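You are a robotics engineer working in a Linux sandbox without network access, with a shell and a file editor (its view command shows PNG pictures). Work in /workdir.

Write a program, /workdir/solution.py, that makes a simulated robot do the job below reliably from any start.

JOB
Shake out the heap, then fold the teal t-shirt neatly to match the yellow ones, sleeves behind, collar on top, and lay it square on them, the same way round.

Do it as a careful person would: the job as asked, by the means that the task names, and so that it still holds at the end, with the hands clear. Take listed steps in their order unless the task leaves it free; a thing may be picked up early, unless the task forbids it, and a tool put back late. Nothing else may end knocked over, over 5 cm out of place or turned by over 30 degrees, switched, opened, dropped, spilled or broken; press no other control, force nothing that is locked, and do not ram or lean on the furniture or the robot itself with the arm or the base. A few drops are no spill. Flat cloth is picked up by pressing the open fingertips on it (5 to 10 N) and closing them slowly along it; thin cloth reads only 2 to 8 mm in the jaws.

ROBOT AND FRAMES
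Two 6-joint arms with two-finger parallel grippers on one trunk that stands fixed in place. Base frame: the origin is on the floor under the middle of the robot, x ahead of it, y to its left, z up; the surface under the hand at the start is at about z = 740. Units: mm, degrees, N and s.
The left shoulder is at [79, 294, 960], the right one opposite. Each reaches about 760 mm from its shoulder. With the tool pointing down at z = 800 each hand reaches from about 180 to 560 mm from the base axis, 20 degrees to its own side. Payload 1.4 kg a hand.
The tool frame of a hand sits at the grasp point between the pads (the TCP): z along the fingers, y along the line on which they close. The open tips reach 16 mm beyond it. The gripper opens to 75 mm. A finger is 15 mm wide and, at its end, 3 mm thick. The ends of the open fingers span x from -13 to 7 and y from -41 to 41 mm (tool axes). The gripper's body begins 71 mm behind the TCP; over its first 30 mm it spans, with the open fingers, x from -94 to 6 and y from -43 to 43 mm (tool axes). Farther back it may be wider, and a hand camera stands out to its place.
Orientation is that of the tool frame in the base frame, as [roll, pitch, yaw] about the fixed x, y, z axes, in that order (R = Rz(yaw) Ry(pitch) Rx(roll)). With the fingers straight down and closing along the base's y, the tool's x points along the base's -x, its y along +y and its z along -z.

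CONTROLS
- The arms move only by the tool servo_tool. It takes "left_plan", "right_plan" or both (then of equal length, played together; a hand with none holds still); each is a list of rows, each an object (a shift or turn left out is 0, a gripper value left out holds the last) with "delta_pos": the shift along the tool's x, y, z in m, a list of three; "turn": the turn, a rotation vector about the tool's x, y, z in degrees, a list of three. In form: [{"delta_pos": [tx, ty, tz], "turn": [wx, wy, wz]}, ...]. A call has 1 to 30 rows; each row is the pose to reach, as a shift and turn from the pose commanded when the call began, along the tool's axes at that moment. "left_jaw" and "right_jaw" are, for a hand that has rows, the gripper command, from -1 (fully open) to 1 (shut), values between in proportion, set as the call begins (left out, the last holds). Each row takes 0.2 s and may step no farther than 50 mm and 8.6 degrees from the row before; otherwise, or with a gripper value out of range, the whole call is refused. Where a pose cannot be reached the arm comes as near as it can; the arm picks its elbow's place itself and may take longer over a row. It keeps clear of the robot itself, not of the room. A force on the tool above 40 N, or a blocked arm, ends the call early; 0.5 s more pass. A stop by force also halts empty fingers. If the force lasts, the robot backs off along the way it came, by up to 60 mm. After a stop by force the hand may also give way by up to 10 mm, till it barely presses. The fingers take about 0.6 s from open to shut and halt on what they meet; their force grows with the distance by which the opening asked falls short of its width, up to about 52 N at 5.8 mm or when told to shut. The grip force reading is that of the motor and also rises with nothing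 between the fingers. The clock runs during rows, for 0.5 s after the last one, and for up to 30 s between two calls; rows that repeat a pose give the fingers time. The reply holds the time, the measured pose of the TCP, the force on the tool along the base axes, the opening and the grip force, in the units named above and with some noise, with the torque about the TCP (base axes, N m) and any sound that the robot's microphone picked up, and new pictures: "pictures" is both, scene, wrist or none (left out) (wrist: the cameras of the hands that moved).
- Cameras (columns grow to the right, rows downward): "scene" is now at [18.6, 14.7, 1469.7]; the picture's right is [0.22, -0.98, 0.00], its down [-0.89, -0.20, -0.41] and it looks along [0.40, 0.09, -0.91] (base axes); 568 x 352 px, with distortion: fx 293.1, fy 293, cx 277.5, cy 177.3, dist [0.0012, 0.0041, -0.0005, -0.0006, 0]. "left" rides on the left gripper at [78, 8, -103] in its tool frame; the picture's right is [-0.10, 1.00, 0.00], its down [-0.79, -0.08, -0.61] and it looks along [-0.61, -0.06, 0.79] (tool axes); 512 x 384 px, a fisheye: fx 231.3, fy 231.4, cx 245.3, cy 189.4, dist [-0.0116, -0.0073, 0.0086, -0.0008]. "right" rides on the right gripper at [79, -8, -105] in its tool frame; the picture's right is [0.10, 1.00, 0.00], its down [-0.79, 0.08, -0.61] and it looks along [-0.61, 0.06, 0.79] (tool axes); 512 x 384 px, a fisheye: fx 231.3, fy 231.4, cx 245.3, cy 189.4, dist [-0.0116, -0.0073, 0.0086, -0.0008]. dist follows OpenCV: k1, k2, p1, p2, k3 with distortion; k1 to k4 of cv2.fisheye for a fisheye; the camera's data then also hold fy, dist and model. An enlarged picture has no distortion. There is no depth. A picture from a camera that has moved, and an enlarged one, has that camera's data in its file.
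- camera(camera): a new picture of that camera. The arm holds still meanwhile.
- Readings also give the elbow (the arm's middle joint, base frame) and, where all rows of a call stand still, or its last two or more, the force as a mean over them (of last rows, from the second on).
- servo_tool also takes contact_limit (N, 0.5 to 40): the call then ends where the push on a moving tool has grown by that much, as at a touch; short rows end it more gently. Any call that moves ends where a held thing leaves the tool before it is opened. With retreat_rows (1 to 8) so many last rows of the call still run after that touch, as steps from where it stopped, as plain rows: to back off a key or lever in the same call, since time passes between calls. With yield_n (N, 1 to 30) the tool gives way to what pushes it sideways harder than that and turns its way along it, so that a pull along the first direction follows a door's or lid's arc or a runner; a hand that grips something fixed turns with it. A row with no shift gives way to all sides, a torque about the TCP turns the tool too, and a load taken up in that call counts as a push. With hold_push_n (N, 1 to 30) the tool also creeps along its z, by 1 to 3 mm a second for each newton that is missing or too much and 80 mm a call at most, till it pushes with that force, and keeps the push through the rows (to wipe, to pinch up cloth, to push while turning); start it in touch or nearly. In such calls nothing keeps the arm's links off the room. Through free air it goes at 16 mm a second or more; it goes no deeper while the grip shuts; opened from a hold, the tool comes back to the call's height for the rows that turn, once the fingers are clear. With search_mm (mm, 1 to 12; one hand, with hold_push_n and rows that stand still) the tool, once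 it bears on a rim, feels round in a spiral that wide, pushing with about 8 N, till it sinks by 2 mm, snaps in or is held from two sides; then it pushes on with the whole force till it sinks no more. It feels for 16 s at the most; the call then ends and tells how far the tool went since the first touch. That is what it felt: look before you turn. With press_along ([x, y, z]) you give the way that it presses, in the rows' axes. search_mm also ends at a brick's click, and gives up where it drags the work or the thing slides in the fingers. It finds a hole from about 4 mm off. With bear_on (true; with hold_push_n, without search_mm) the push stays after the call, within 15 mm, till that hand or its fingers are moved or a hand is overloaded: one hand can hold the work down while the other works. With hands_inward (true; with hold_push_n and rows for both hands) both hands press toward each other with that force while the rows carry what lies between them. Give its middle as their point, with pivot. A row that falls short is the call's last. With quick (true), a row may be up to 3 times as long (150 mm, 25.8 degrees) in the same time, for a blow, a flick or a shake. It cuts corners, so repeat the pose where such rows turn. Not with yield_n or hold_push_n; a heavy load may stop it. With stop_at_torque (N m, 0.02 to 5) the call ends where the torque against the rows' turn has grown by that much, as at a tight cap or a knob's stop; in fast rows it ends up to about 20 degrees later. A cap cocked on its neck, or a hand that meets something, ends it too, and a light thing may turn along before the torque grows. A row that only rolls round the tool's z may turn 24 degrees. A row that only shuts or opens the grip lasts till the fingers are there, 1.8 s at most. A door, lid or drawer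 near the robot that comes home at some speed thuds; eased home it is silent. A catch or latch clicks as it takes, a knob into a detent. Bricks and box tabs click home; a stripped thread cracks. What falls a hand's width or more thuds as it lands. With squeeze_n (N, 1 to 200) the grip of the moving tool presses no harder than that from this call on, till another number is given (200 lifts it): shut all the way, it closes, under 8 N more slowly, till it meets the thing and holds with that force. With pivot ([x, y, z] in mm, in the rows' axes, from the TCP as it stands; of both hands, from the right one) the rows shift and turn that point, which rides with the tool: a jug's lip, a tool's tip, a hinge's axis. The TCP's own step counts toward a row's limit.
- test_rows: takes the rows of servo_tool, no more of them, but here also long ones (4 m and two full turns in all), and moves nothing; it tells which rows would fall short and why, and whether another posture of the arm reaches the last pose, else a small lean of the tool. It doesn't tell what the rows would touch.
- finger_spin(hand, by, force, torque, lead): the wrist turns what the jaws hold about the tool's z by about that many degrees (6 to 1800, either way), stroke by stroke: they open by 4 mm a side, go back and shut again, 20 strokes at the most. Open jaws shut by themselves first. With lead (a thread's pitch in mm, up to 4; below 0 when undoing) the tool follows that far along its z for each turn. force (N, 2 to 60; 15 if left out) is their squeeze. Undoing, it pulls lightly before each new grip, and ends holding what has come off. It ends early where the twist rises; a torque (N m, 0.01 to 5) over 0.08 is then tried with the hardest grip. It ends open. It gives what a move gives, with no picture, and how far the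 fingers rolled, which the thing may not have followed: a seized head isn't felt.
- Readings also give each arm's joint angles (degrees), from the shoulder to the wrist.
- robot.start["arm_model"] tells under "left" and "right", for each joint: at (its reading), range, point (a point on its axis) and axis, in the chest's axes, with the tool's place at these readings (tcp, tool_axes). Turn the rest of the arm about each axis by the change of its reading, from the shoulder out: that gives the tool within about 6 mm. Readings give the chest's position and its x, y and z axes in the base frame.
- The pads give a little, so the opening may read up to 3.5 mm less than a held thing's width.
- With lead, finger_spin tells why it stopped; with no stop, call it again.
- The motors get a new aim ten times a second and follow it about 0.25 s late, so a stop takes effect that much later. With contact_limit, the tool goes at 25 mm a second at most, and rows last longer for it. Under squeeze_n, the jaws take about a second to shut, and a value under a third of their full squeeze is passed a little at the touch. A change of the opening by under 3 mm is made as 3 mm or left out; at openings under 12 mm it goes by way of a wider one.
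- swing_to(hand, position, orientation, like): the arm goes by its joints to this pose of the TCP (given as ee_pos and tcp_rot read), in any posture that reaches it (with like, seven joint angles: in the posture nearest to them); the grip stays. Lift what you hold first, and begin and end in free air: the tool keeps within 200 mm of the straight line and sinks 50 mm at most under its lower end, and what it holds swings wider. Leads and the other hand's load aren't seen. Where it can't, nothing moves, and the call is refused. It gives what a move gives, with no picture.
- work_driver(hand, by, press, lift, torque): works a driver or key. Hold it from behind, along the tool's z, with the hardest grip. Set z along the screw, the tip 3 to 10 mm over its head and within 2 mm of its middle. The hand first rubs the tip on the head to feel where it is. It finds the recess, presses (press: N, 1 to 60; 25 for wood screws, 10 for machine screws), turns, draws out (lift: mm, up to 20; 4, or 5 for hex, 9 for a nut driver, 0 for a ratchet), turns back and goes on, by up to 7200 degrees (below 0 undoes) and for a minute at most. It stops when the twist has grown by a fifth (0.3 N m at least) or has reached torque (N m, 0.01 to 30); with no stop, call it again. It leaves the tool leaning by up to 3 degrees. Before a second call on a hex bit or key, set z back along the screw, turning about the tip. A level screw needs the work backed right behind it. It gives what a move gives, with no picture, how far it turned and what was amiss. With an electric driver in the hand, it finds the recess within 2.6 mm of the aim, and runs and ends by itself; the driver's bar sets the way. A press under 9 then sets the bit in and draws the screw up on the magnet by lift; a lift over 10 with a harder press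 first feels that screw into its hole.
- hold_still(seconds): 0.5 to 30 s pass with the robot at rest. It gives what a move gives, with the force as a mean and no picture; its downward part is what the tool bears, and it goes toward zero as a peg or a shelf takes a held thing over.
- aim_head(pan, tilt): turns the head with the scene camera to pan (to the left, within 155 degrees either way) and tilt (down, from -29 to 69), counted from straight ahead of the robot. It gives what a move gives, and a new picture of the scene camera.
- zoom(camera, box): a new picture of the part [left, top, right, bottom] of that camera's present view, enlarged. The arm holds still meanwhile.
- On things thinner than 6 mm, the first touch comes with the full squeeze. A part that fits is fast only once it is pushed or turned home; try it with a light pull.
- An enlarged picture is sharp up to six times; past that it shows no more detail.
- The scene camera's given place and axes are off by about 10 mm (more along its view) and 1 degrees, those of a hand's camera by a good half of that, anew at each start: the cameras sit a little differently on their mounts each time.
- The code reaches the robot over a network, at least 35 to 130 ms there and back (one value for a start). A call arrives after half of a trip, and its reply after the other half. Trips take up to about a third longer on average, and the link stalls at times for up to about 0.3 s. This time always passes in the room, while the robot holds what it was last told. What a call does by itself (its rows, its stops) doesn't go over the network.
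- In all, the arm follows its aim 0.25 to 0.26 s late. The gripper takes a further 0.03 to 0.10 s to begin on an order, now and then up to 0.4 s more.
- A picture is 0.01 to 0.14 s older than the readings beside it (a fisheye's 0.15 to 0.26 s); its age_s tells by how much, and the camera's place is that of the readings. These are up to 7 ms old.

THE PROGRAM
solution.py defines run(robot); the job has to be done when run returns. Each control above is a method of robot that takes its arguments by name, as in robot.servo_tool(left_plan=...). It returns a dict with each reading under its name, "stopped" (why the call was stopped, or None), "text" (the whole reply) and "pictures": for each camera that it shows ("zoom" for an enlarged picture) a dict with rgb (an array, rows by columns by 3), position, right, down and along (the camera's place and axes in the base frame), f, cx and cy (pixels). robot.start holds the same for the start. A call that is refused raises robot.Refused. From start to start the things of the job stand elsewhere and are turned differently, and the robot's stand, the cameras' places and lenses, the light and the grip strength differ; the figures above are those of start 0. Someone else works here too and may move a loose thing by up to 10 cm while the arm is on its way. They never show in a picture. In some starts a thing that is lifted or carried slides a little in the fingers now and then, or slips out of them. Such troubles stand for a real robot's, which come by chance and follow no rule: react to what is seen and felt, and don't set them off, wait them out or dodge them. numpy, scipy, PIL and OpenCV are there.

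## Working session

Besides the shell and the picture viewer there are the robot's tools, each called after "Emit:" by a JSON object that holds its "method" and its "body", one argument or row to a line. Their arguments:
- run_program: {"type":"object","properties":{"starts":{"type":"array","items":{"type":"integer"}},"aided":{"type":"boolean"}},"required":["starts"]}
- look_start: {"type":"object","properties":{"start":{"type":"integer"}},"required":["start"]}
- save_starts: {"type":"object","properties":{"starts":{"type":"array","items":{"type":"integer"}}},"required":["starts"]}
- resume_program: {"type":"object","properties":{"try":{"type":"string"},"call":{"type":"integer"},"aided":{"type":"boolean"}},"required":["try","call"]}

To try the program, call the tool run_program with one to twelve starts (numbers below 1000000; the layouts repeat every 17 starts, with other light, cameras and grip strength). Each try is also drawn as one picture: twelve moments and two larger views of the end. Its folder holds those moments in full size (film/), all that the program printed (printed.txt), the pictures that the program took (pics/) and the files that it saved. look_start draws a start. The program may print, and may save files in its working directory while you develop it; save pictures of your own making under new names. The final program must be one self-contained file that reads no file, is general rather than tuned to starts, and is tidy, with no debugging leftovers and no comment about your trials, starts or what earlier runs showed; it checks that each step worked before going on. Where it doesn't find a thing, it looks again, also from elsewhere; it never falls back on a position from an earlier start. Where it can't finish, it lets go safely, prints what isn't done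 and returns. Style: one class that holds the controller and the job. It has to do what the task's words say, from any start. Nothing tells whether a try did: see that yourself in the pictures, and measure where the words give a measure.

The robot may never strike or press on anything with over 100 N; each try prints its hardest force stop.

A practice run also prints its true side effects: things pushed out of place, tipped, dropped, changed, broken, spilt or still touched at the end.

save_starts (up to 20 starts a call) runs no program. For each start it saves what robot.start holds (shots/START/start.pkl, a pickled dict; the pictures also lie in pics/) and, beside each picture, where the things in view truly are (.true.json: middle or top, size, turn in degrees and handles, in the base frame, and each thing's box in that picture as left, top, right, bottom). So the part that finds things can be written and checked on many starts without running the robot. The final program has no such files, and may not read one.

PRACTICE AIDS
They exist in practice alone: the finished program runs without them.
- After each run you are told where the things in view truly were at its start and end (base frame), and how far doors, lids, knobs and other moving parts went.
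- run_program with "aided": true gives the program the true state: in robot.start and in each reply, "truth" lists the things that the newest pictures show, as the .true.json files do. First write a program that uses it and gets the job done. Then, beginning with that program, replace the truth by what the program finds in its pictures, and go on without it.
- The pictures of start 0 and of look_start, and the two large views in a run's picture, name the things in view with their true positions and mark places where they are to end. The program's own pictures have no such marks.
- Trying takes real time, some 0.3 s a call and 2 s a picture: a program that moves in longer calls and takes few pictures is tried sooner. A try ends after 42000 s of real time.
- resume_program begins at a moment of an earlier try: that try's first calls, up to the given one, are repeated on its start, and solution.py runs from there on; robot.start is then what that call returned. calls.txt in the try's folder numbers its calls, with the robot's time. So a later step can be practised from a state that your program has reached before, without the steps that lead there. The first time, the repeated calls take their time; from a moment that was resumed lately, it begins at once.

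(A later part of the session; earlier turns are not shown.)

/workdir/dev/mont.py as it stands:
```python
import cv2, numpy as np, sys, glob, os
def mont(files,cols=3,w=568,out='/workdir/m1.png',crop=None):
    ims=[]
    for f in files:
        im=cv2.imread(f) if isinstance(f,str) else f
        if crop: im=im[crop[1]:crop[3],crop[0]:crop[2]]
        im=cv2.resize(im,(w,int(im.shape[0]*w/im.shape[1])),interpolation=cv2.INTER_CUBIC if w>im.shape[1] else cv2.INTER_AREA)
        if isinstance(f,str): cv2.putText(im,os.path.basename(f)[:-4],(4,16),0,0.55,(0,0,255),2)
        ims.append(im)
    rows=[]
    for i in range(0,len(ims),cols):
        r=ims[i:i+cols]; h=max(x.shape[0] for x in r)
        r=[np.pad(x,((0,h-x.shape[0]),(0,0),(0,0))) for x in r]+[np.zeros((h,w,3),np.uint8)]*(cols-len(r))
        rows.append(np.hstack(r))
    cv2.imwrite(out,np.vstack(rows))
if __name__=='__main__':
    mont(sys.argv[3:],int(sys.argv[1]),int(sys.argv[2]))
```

View /workdir/m2.png

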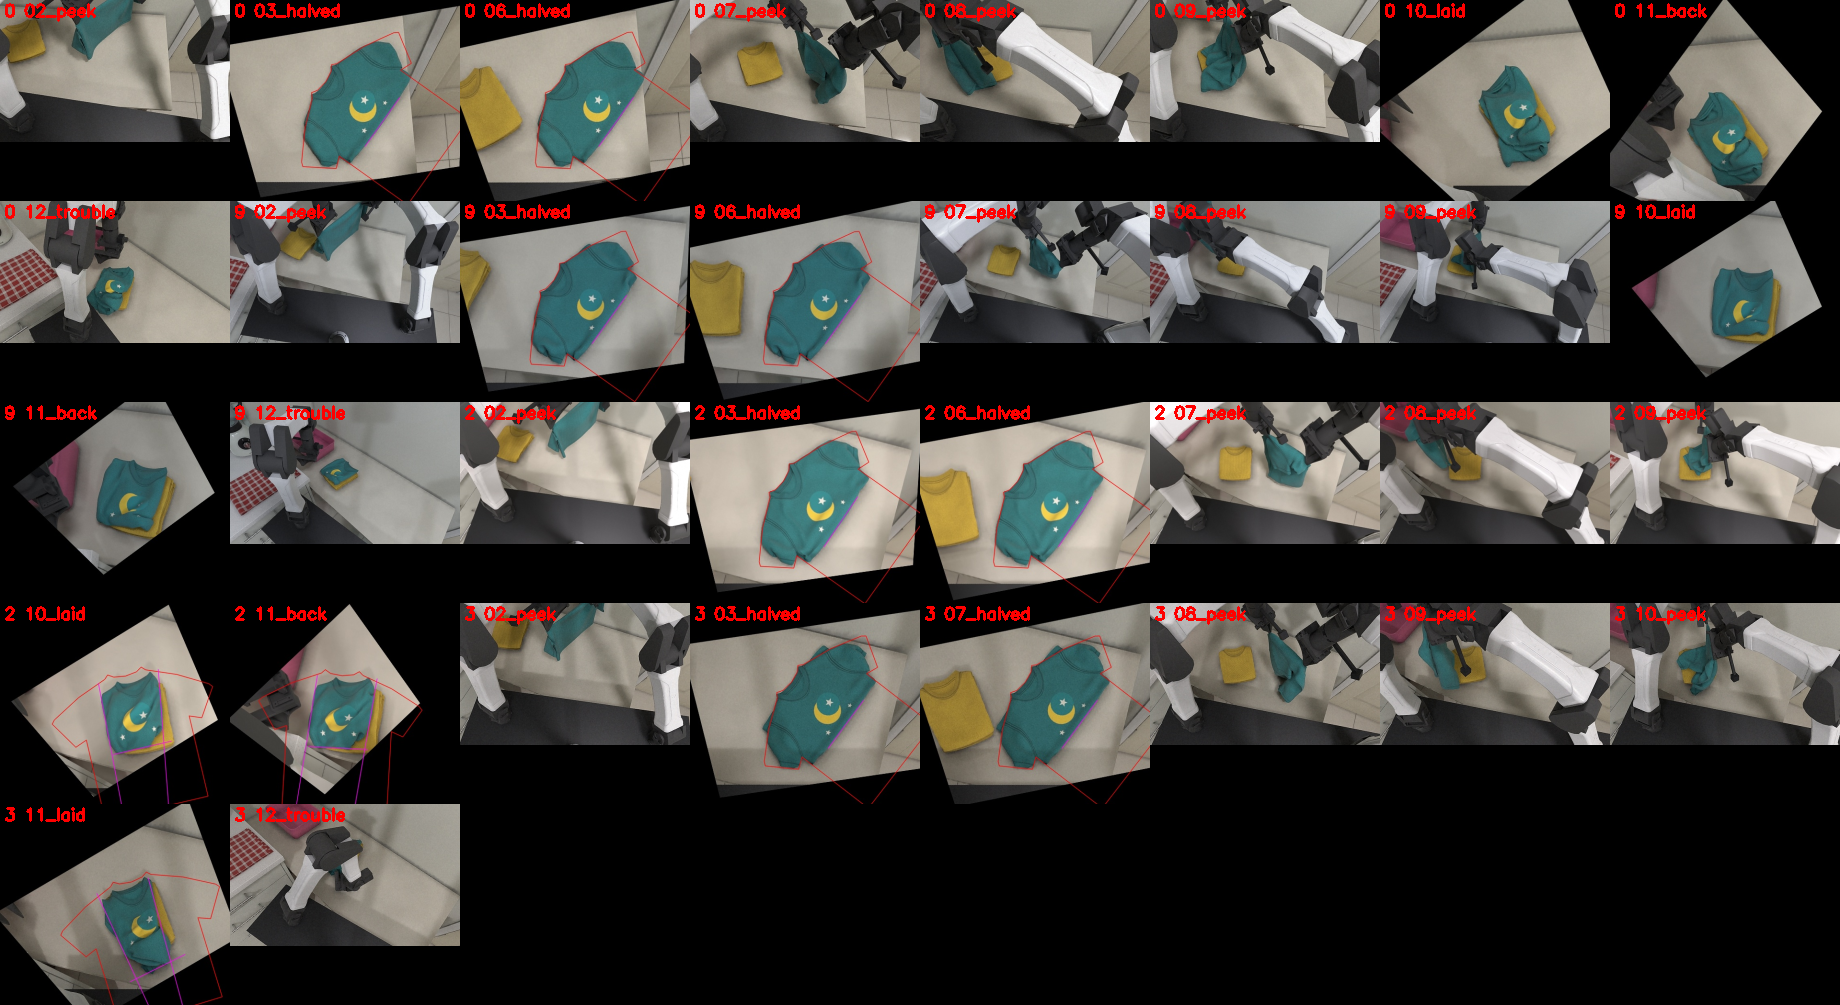

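View /workdir/m1.png

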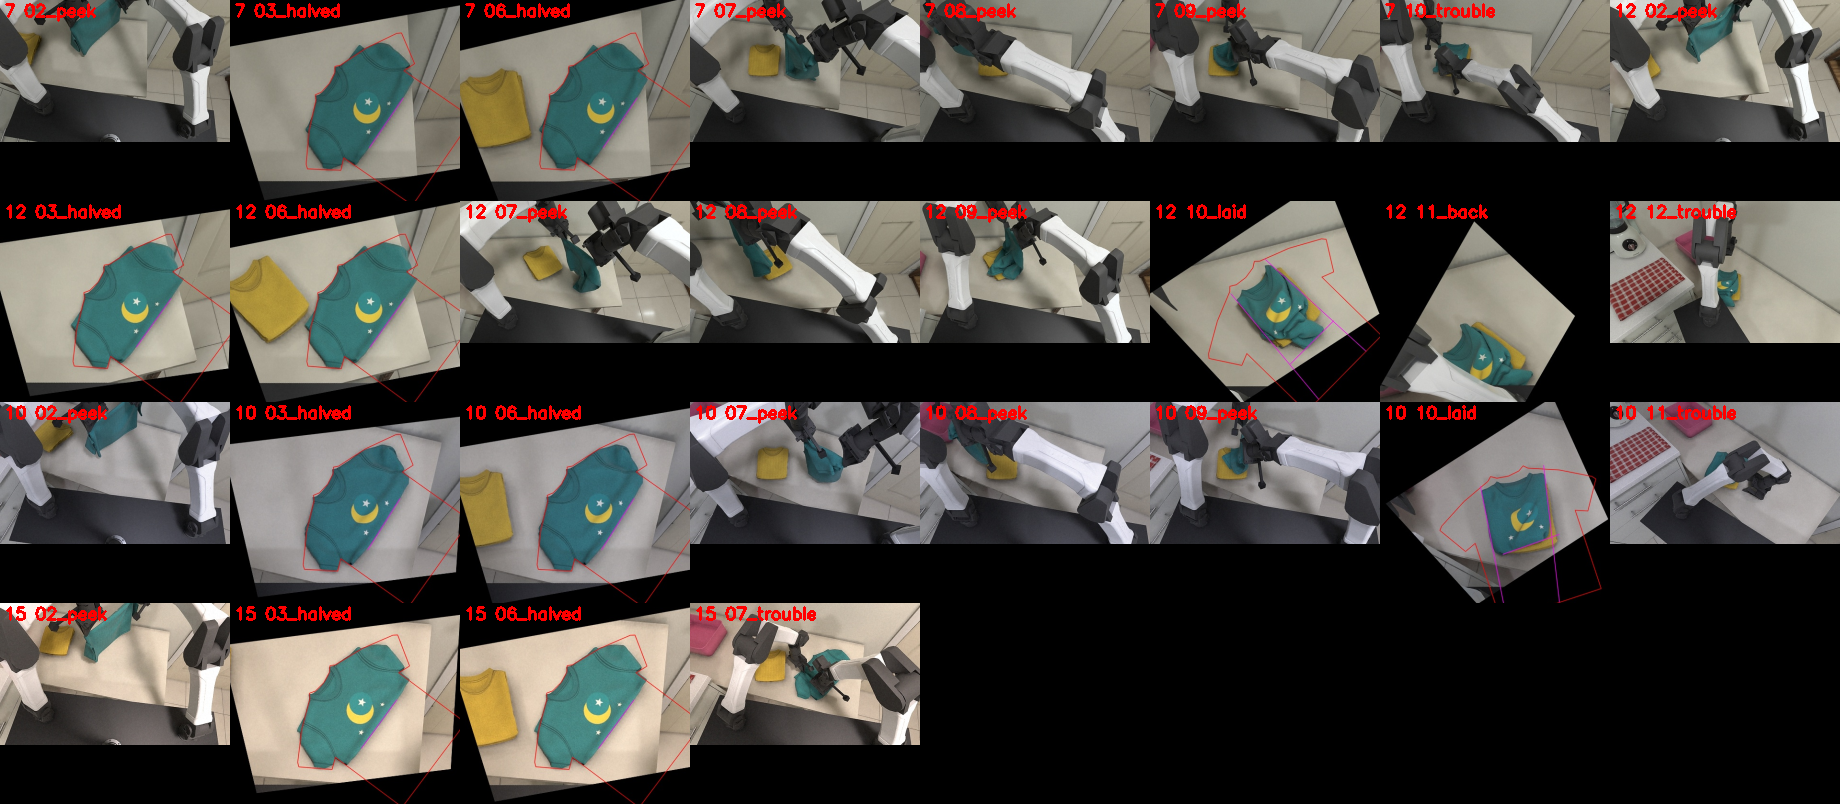

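```bash
cd /workdir; python3 - <<'E'
import cv2,glob,numpy as np,sys
sys.path.insert(0,'dev')
from mont import mont
ims=[]
for s in (9,2,10):
    fs=sorted(glob.glob(f'runs/015_start{s}/pics/*zoom*.png'))
    print(s,[f.split('/')[-1] for f in fs])
    ims.append(cv2.imread(fs[9]))
    ims.append(cv2.imread(fs[6]))
mont(ims[::2]+ims[1::2],3,560)
E
for s in 9 2 10 7; do echo == $s; grep -A22 "^LOOK halved" runs/015_start$s/log.txt | tail -22 | grep -E "^plan|aim|shut|off|^at|^end" | cut -c1-260 | tail -9; done; grep SHORT runs/015_start{15,7,3}/log.txt | cut -c1-300; grep -E "touch|^press|slid " runs/015_start10/log.txt
```

```text
9 ['006_zoom.png', '017_zoom.png', '023_zoom.png', '026_zoom.png', '034_zoom.png', '037_zoom.png', '047_zoom.png', '050_zoom.png', '052_zoom.png', '060_zoom.png', '068_zoom.png', '069_zoom.png']
2 ['006_zoom.png', '017_zoom.png', '023_zoom.png', '026_zoom.png', '034_zoom.png', '037_zoom.png', '047_zoom.png', '050_zoom.png', '052_zoom.png', '060_zoom.png', '068_zoom.png']
10 ['006_zoom.png', '024_zoom.png', '030_zoom.png', '033_zoom.png', '043_zoom.png', '046_zoom.png', '056_zoom.png', '059_zoom.png', '061_zoom.png', '069_zoom.png', '073_zoom.png']
== 9
plan 83 {'right': ['55/10/0', '55/15/0', '55/20/10', '55/30/20', '36/40/30', '17/55/40', '9/80/50', '-1/55/40', '-1/40/30', '-1/30/30', '-1/30/30', '-1/30/40', '-1/30/50'], 'left': ['55/-5/0', '55/0/0', '55/5/-10', '55/20/-20', '36/35/-20', '17/40/-10', '-1/40
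  aim r None (np.float64(0.5643153526970954), 241)
  aim l None (np.float64(0.42990654205607476), 214)
 shut t=70.2 real=688 | r p=[308 -53 744] d=[15 14 25] F=[-2 -2 14] w=3.2 | l p=[419  62 747] d=[ 17 -14  33] F=[-6  3 12] w=3.8
   off {'right': array([-1. ,  4.5,  3.1]), 'left': array([11. , -6.1,  3.8])}
at3 t=74.3 real=803 | r p=[ 306  -66 1019] d=[ -1  -6 -21] F=[ 0  1 -4] w=3.2 | l p=[ 416   56 1048] d=[  6 -15   7] F=[1 0 1] w=3.8
at6 t=78.6 real=885 | r p=[ 352  345 1119] d=[  7 -10 -13] F=[ -5 -16  -6] w=3.2 | l p=[ 517  339 1136] d=[-7  2  2] F=[-10  -2  -9] w=3.8
at8 t=81.4 real=947 | r p=[346 183 953] d=[ 4  3 -7] F=[3 8 1] w=2.9 | l p=[515 161 964] d=[-4  0  2] F=[-9  3 -4] w=3.8
end t=84.6 real=1019 | r p=[349 355 801] d=[ 4 -4  9] F=[ -7 -14   3] w=2.6 | l p=[523 340 806] d=[ 0 -1 12] F=[ 0 -1  2] w=3.8
== 2
plan 61 {'right': ['55/10/0', '55/15/0', '55/20/10', '55/25/20', '41/35/30', '27/45/40', '13/60/50', '13/40/40', '13/30/30', '13/25/30', '13/25/30', '13/25/30', '23/35/30'], 'left': ['55/-5/0', '55/0/0', '55/5/-10', '55/10/-20', '41/20/-30', '27/30/-20', '13/3
  aim r None (np.float64(0.5817307692307693), 208)
  aim l (array([ 7.2,  0.8, -5.4]), array([-3. , -2.5, -2. ])) (np.float64(0.6682926829268293), 205)
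 shut t=73.6 real=757 | r p=[301 -62 743] d=[21 21 31] F=[-3 -2 21] w=8.0 | l p=[397  77 743] d=[ 24 -16  32] F=[-1  1 12] w=4.2
   off {'right': array([-1.6,  3.2,  2.6]), 'left': array([-3. , -2. , -3.3])}
at3 t=77.8 real=859 | r p=[ 303  -69 1036] d=[ 2 -1 -3] F=[-5 -1 -5] w=4.6 | l p=[ 402   80 1035] d=[  1  -1 -10] F=[ 2  0 -2] w=4.1
at6 t=81.8 real=930 | r p=[ 289  314 1121] d=[ -3  -8 -10] F=[ -4 -12  -7] w=4.6 | l p=[ 456  357 1136] d=[-9 -2 -1] F=[-7 -2 -5] w=4.0
at8 t=84.7 real=983 | r p=[331 150 946] d=[  1  -1 -14] F=[6 9 2] w=4.6 | l p=[501 188 972] d=[-3 -1  7] F=[-5  3 -2] w=4.0
end t=87.4 real=1038 | r p=[294 327 811] d=[ 3  0 19] F=[ 0 -1  3] w=4.4 | l p=[465 363 806] d=[ 1 -2  9] F=[ 0 -1  3] w=4.0
== 10
plan 58 {'right': ['55/10/0', '55/15/0', '55/20/10', '55/25/20', '40/35/30', '26/45/40', '12/65/50', '12/45/40', '12/35/30', '12/30/30', '12/30/30', '22/35/30', '22/40/30'], 'left': ['55/0/0', '55/5/0', '55/10/-10', '55/20/-20', '40/30/-20', '26/35/-10', '12/3
  aim r None (np.float64(0.4823008849557522), 226)
  aim l (array([ 2.6,  0.3, -1.1]), array([-2. , -0.7,  2.7])) (np.float64(0.7014925373134329), 201)
 shut t=80.4 real=848 | r p=[294 -78 743] d=[15 15 19] F=[-3  0 13] w=5.0 | l p=[391  73 742] d=[ 14 -15  28] F=[-4  3 12] w=5.0
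   off {'right': array([4.7, 0.7, 0.7]), 'left': array([-0.8, -2.5, -0.2])}
at3 t=84.5 real=947 | r p=[ 296  -81 1035] d=[ 8  0 -7] F=[-3  0 -3] w=4.8 | l p=[ 392   71 1030] d=[ -1  -6 -11] F=[ 0 -1 -3] w=5.0
at6 t=88.5 real=1025 | r p=[ 298  323 1116] d=[  6 -12 -17] F=[ -2 -12  -8] w=4.7 | l p=[ 458  372 1129] d=[-16  -3  -4] F=[-9 -2 -7] w=5.0
at8 t=91.2 real=1082 | r p=[330 161 947] d=[  3  -2 -14] F=[6 9 0] w=4.6 | l p=[502 202 970] d=[-7 -2  9] F=[ 0 -1  3] w=5.0
end t=94.2 real=1138 | r p=[295 332 799] d=[ 4 -7  6] F=[ -3 -12   2] w=4.7 | l p=[468 377 802] d=[-5 -3  9] F=[-1 -1  2] w=5.0
== 7
plan 71 {'right': ['55/10/0', '55/15/0', '55/20/0', '55/30/10', '41/45/20', '27/60/30', '24/80/40', '14/55/30', '14/40/30', '14/30/30', '14/30/30', '14/35/40', '14/45/40'], 'left': ['55/0/0', '55/5/0', '55/10/0', '55/20/-10', '41/30/-20', '27/35/-10', '14/40/0
  aim r (array([-1.5,  9.9,  2.2]), array([-1.7, -3. , -6. ])) (np.float64(0.7828947368421053), 152)
  aim l (array([ 5. ,  1.7, -2.5]), array([ 1. , -2.6, -2. ])) (np.float64(0.7738693467336684), 199)
 shut t=72.5 real=644 | r p=[305   3 742] d=[13 10 39] F=[-2 -2 13] w=4.9 | l p=[397 163 742] d=[ 18 -11  22] F=[-5  1 12] w=3.8
   off {'right': array([10.6,  1.3,  3.4]), 'left': array([-0.1, -3.6, -1.7])}
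at3 t=76.4 real=755 | r p=[ 298    2 1040] d=[5 2 2] F=[-1  2 -3] w=4.8 | l p=[ 401  164 1033] d=[  2  -4 -10] F=[-1  0 -2] w=3.6
at6 t=80.3 real=848 | r p=[ 293  351 1125] d=[  2 -14  -5] F=[ -1 -13  -6] w=4.7 | l p=[ 457  413 1133] d=[-18  -7  -1] F=[-2 -2  4] w=3.6
at8 t=83.0 real=904 | r p=[332 190 953] d=[ 0 -5 -5] F=[6 9 0] w=4.5 | l p=[505 250 962] d=[-11   1  -1] F=[-11   0  -4] w=3.6
runs/015_start15/log.txt:SHORT None ['right hand out of reach, approached as far as the arm can: row 2 (row 2: the arm would meet the other arm; short by 13.0 mm and 2.0 degrees)']
runs/015_start15/log.txt:SHORT None ['right hand out of reach, approached as far as the arm can: row 1 (row 1: the arm would meet the other arm; short by 17.0 mm and 2.0 degrees)']
runs/015_start7/log.txt:SHORT None ['right hand out of reach, approached as far as the arm can: row 13 (row 13: the arm would meet the other arm; short by 12.0 mm and 2.0 degrees)']
runs/015_start7/log.txt:SHORT None ["right hand out of reach, approached as far as the arm can: row 11 (row 11: the arm would meet the robot's body; short by 11.0 mm and 3.0 degrees)"]
runs/015_start7/log.txt:SHORT None ["right hand out of reach, approached as far as the arm can: row 1 (row 1: the arm would meet the robot's body; short by 17.0 mm and 5.0 degrees)"]
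runs/015_start3/log.txt:SHORT None ['left hand out of reach, approached as far as the arm can: row 11 (row 11: joint 6 at its end (1 is at the shoulder); short by 17.0 mm and 2.0 degrees)']
touch t=56.9 real=660 | l p=[516 462 791] d=[-2 -1  8] F=[-9 -1  1] w=75.0
press t=57.9 real=662 | l p=[517 462 778] d=[ 9  4 27] F=[-7 -2  5] w=75.0
slid t=60.9 real=674 | l p=[411 268 774] d=[12 19 23] F=[ 6  5 14] w=74.6
```

View /workdir/m1.png

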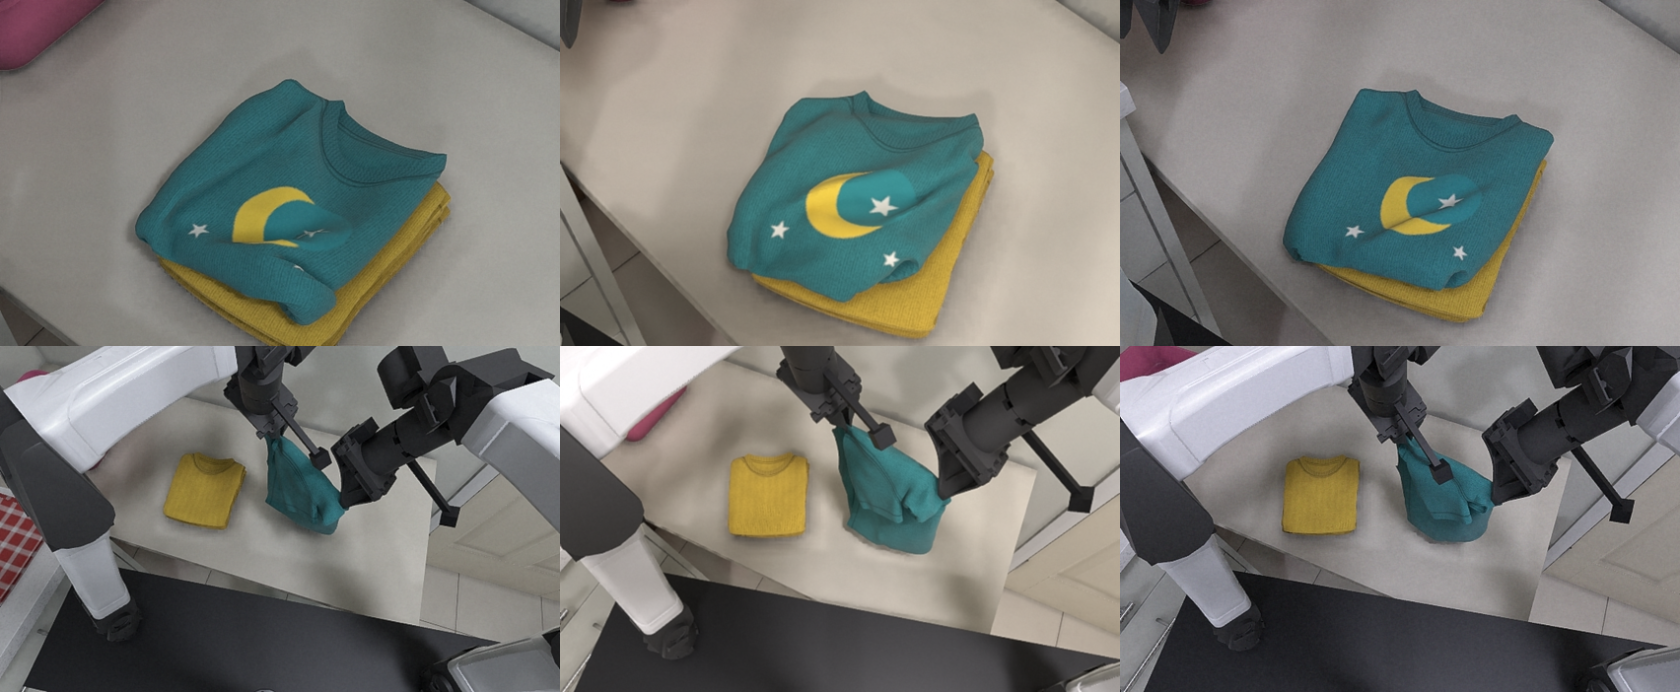

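```bash
cd /workdir; ls runs/015_start10/pics | grep -E "left|right" | grep png | tr '\n' ' '; grep "truth" runs/015_start{10,2,9}/log.txt | grep -E "79[0-9]\.0\], 'top|80[0-9]\.0\], 'top" | cut -c1-120; python3 dev/mont.py 3 520 $(ls runs/015_start10/pics/*_right.png | tail -1) $(ls runs/015_start10/pics/*_left.png | tail -1) $(ls runs/015_start9/pics/*_left.png | tail -1) shots/16/pics/*scene.png runs/007_start16/pics/*zoom*.png
```

```text
000_left.png 000_right.png 007_left.png 007_right.png 047_left.png 047_right.png runs/015_start10/log.txt:  truth {'centre': [401.0, 293.0, 794.0], 'top_z': 825.0, 'own_corners': [[472.0, 363.0, 783.0]
runs/015_start2/log.txt:  truth {'centre': [400.0, 278.0, 799.0], 'top_z': 831.0, 'own_corners': [[466.0, 320.0, 786.0],
runs/015_start2/log.txt:  truth {'centre': [402.0, 450.0, 799.0], 'top_z': 831.0, 'own_corners': [[477.0, 472.0, 786.0],
```

View /workdir/m1.png

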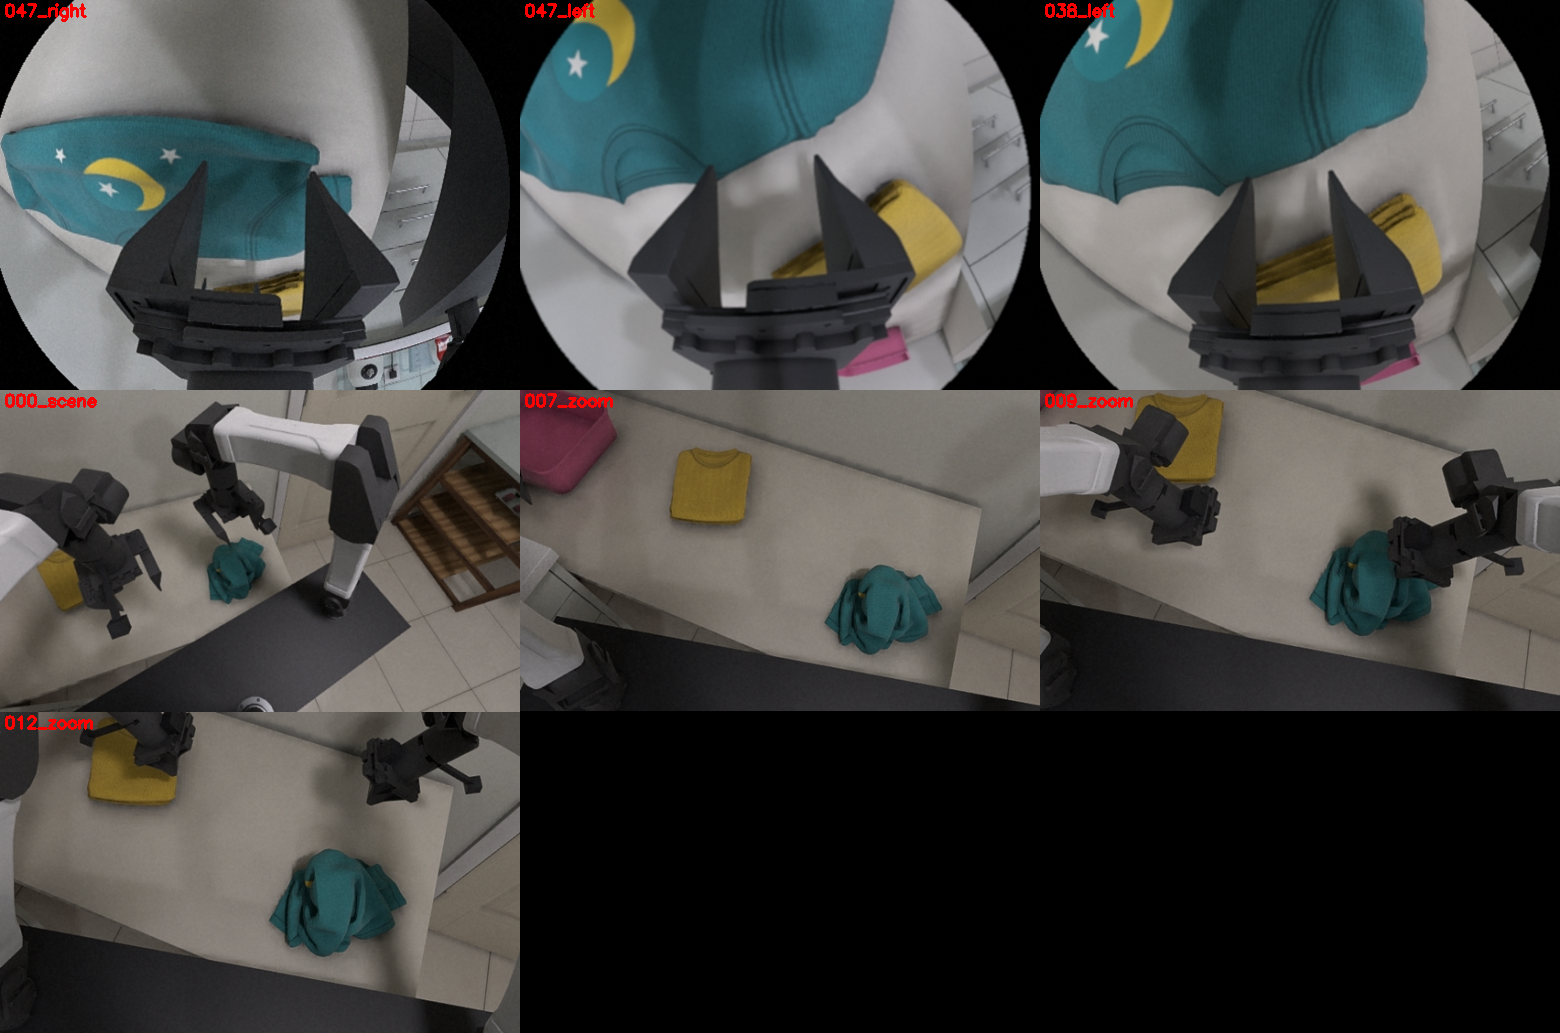

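```bash
cd /workdir/dev; ls -la; cat mk.sh; wc -l p_*.py x_*.py
```

```text
total 524
drwxr-xr-x 2 agent agent   4096 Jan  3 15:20 .
drwxr-xr-x 8 agent agent   4096 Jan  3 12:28 ..
-rw-r--r-- 1 agent agent   1005 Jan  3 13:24 a1.py
-rw-r--r-- 1 agent agent   1816 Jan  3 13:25 a2.py
-rwxr-xr-x 1 agent agent    119 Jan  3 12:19 build.sh
-rw-r--r-- 1 agent agent   4390 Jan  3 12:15 cal1.py
-rw-r--r-- 1 agent agent   2281 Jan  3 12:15 cal2.py
-rw-r--r-- 1 agent agent   1196 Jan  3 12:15 calib_true.pkl
-rw-r--r-- 1 agent agent   2572 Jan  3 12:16 col.py
-rw-r--r-- 1 agent agent   1098 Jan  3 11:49 e1.py
-rw-r--r-- 1 agent agent   1450 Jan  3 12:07 e2.py
-rw-r--r-- 1 agent agent   2072 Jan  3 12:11 e3.py
-rw-r--r-- 1 agent agent 242175 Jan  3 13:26 flat_mean.png
-rw-r--r-- 1 agent agent   2185 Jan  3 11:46 kin.py
-rw-r--r-- 1 agent agent   3136 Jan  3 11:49 lib0.py
-rw-r--r-- 1 agent agent   5737 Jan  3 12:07 lib1.py
-rwxr-xr-x 1 agent agent    201 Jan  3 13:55 mk.sh
-rw-r--r-- 1 agent agent    852 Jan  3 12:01 mont.py
-rw-r--r-- 1 agent agent      1 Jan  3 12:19 nl.py
-rw-r--r-- 1 agent agent    464 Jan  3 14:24 o1.py
-rw-r--r-- 1 agent agent    569 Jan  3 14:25 o2.py
-rw-r--r-- 1 agent agent    411 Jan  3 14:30 o3.py
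-rw-r--r-- 1 agent agent    352 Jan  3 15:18 o4.py
-rw-r--r-- 1 agent agent    557 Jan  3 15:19 o5.py
-rw-r--r-- 1 agent agent    378 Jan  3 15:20 o6.py
-rw-r--r-- 1 agent agent    708 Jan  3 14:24 off.py
-rw-r--r-- 1 agent agent   6061 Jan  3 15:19 p_ctl.py
-rw-r--r-- 1 agent agent   4202 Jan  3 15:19 p_geom.py
-rw-r--r-- 1 agent agent   3993 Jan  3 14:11 p_hand.py
-rw-r--r-- 1 agent agent   5319 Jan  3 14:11 p_op.py
-rw-r--r-- 1 agent agent   3182 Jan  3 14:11 p_pile.py
-rw-r--r-- 1 agent agent   4585 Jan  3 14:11 p_plan.py
-rw-r--r-- 1 agent agent   4858 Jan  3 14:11 p_see.py
-rw-r--r-- 1 agent agent   4978 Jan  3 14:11 p_see2.py
-rw-r--r-- 1 agent agent   2586 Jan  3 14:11 p_shape.py
-rw-r--r-- 1 agent agent   2053 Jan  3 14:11 p_vis.py
-rw-r--r-- 1 agent agent   1096 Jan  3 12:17 s1.py
-rw-r--r-- 1 agent agent    883 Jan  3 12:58 show.py
-rw-r--r-- 1 agent agent    437 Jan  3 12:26 t.py
-rw-r--r-- 1 agent agent    689 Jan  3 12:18 v1.py
-rw-r--r-- 1 agent agent    724 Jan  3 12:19 v2.py
-rw-r--r-- 1 agent agent    873 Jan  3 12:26 v3.py
-rw-r--r-- 1 agent agent   1662 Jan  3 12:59 v4.py
-rw-r--r-- 1 agent agent   1328 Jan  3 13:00 v5.py
-rw-r--r-- 1 agent agent   1475 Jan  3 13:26 v6.py
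-rw-r--r-- 1 agent agent   1182 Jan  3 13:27 v7.py
-rw-r--r-- 1 agent agent    915 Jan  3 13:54 v8.py
-rw-r--r-- 1 agent agent   1232 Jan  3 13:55 v9.py
-rw-r--r-- 1 agent agent   1045 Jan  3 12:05 vis.py
-rw-r--r-- 1 agent agent   2724 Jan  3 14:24 x_b1.py
-rw-r--r-- 1 agent agent   4362 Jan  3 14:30 x_b2.py
-rw-r--r-- 1 agent agent   2028 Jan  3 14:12 x_base.py
-rw-r--r-- 1 agent agent   1737 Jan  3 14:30 x_dbg.py
-rw-r--r-- 1 agent agent   3161 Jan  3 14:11 x_e4.py
-rw-r--r-- 1 agent agent   3158 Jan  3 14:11 x_e5.py
-rw-r--r-- 1 agent agent   3591 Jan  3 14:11 x_e6.py
-rw-r--r-- 1 agent agent   1327 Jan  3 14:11 x_e7.py
-rw-r--r-- 1 agent agent   1455 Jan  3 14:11 x_ids.py
-rw-r--r-- 1 agent agent   2325 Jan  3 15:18 x_j1.py
-rw-r--r-- 1 agent agent   5062 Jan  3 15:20 x_j2.py
-rw-r--r-- 1 agent agent    148 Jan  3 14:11 x_run.py
-rw-r--r-- 1 agent agent   1778 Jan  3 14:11 x_top.py
#!/bin/bash
cd /workdir/dev; ./build.sh /workdir/solution.py p_geom.py p_shape.py x_top.py x_ids.py p_vis.py p_ctl.py nl.py p_plan.py nl.py p_see.py p_see2.py p_hand.py p_pile.py p_op.py x_dbg.py "$@"
  115 p_ctl.py
   93 p_geom.py
   61 p_hand.py
   89 p_op.py
   58 p_pile.py
   74 p_plan.py
   76 p_see.py
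   83 p_see2.py
   54 p_shape.py
   41 p_vis.py
   45 x_b1.py
   83 x_b2.py
   45 x_base.py
   32 x_dbg.py
   70 x_e4.py
   65 x_e5.py
   79 x_e6.py
   22 x_e7.py
    5 x_ids.py
   31 x_j1.py
   96 x_j2.py
    9 x_run.py
   20 x_top.py
 1346 total
```

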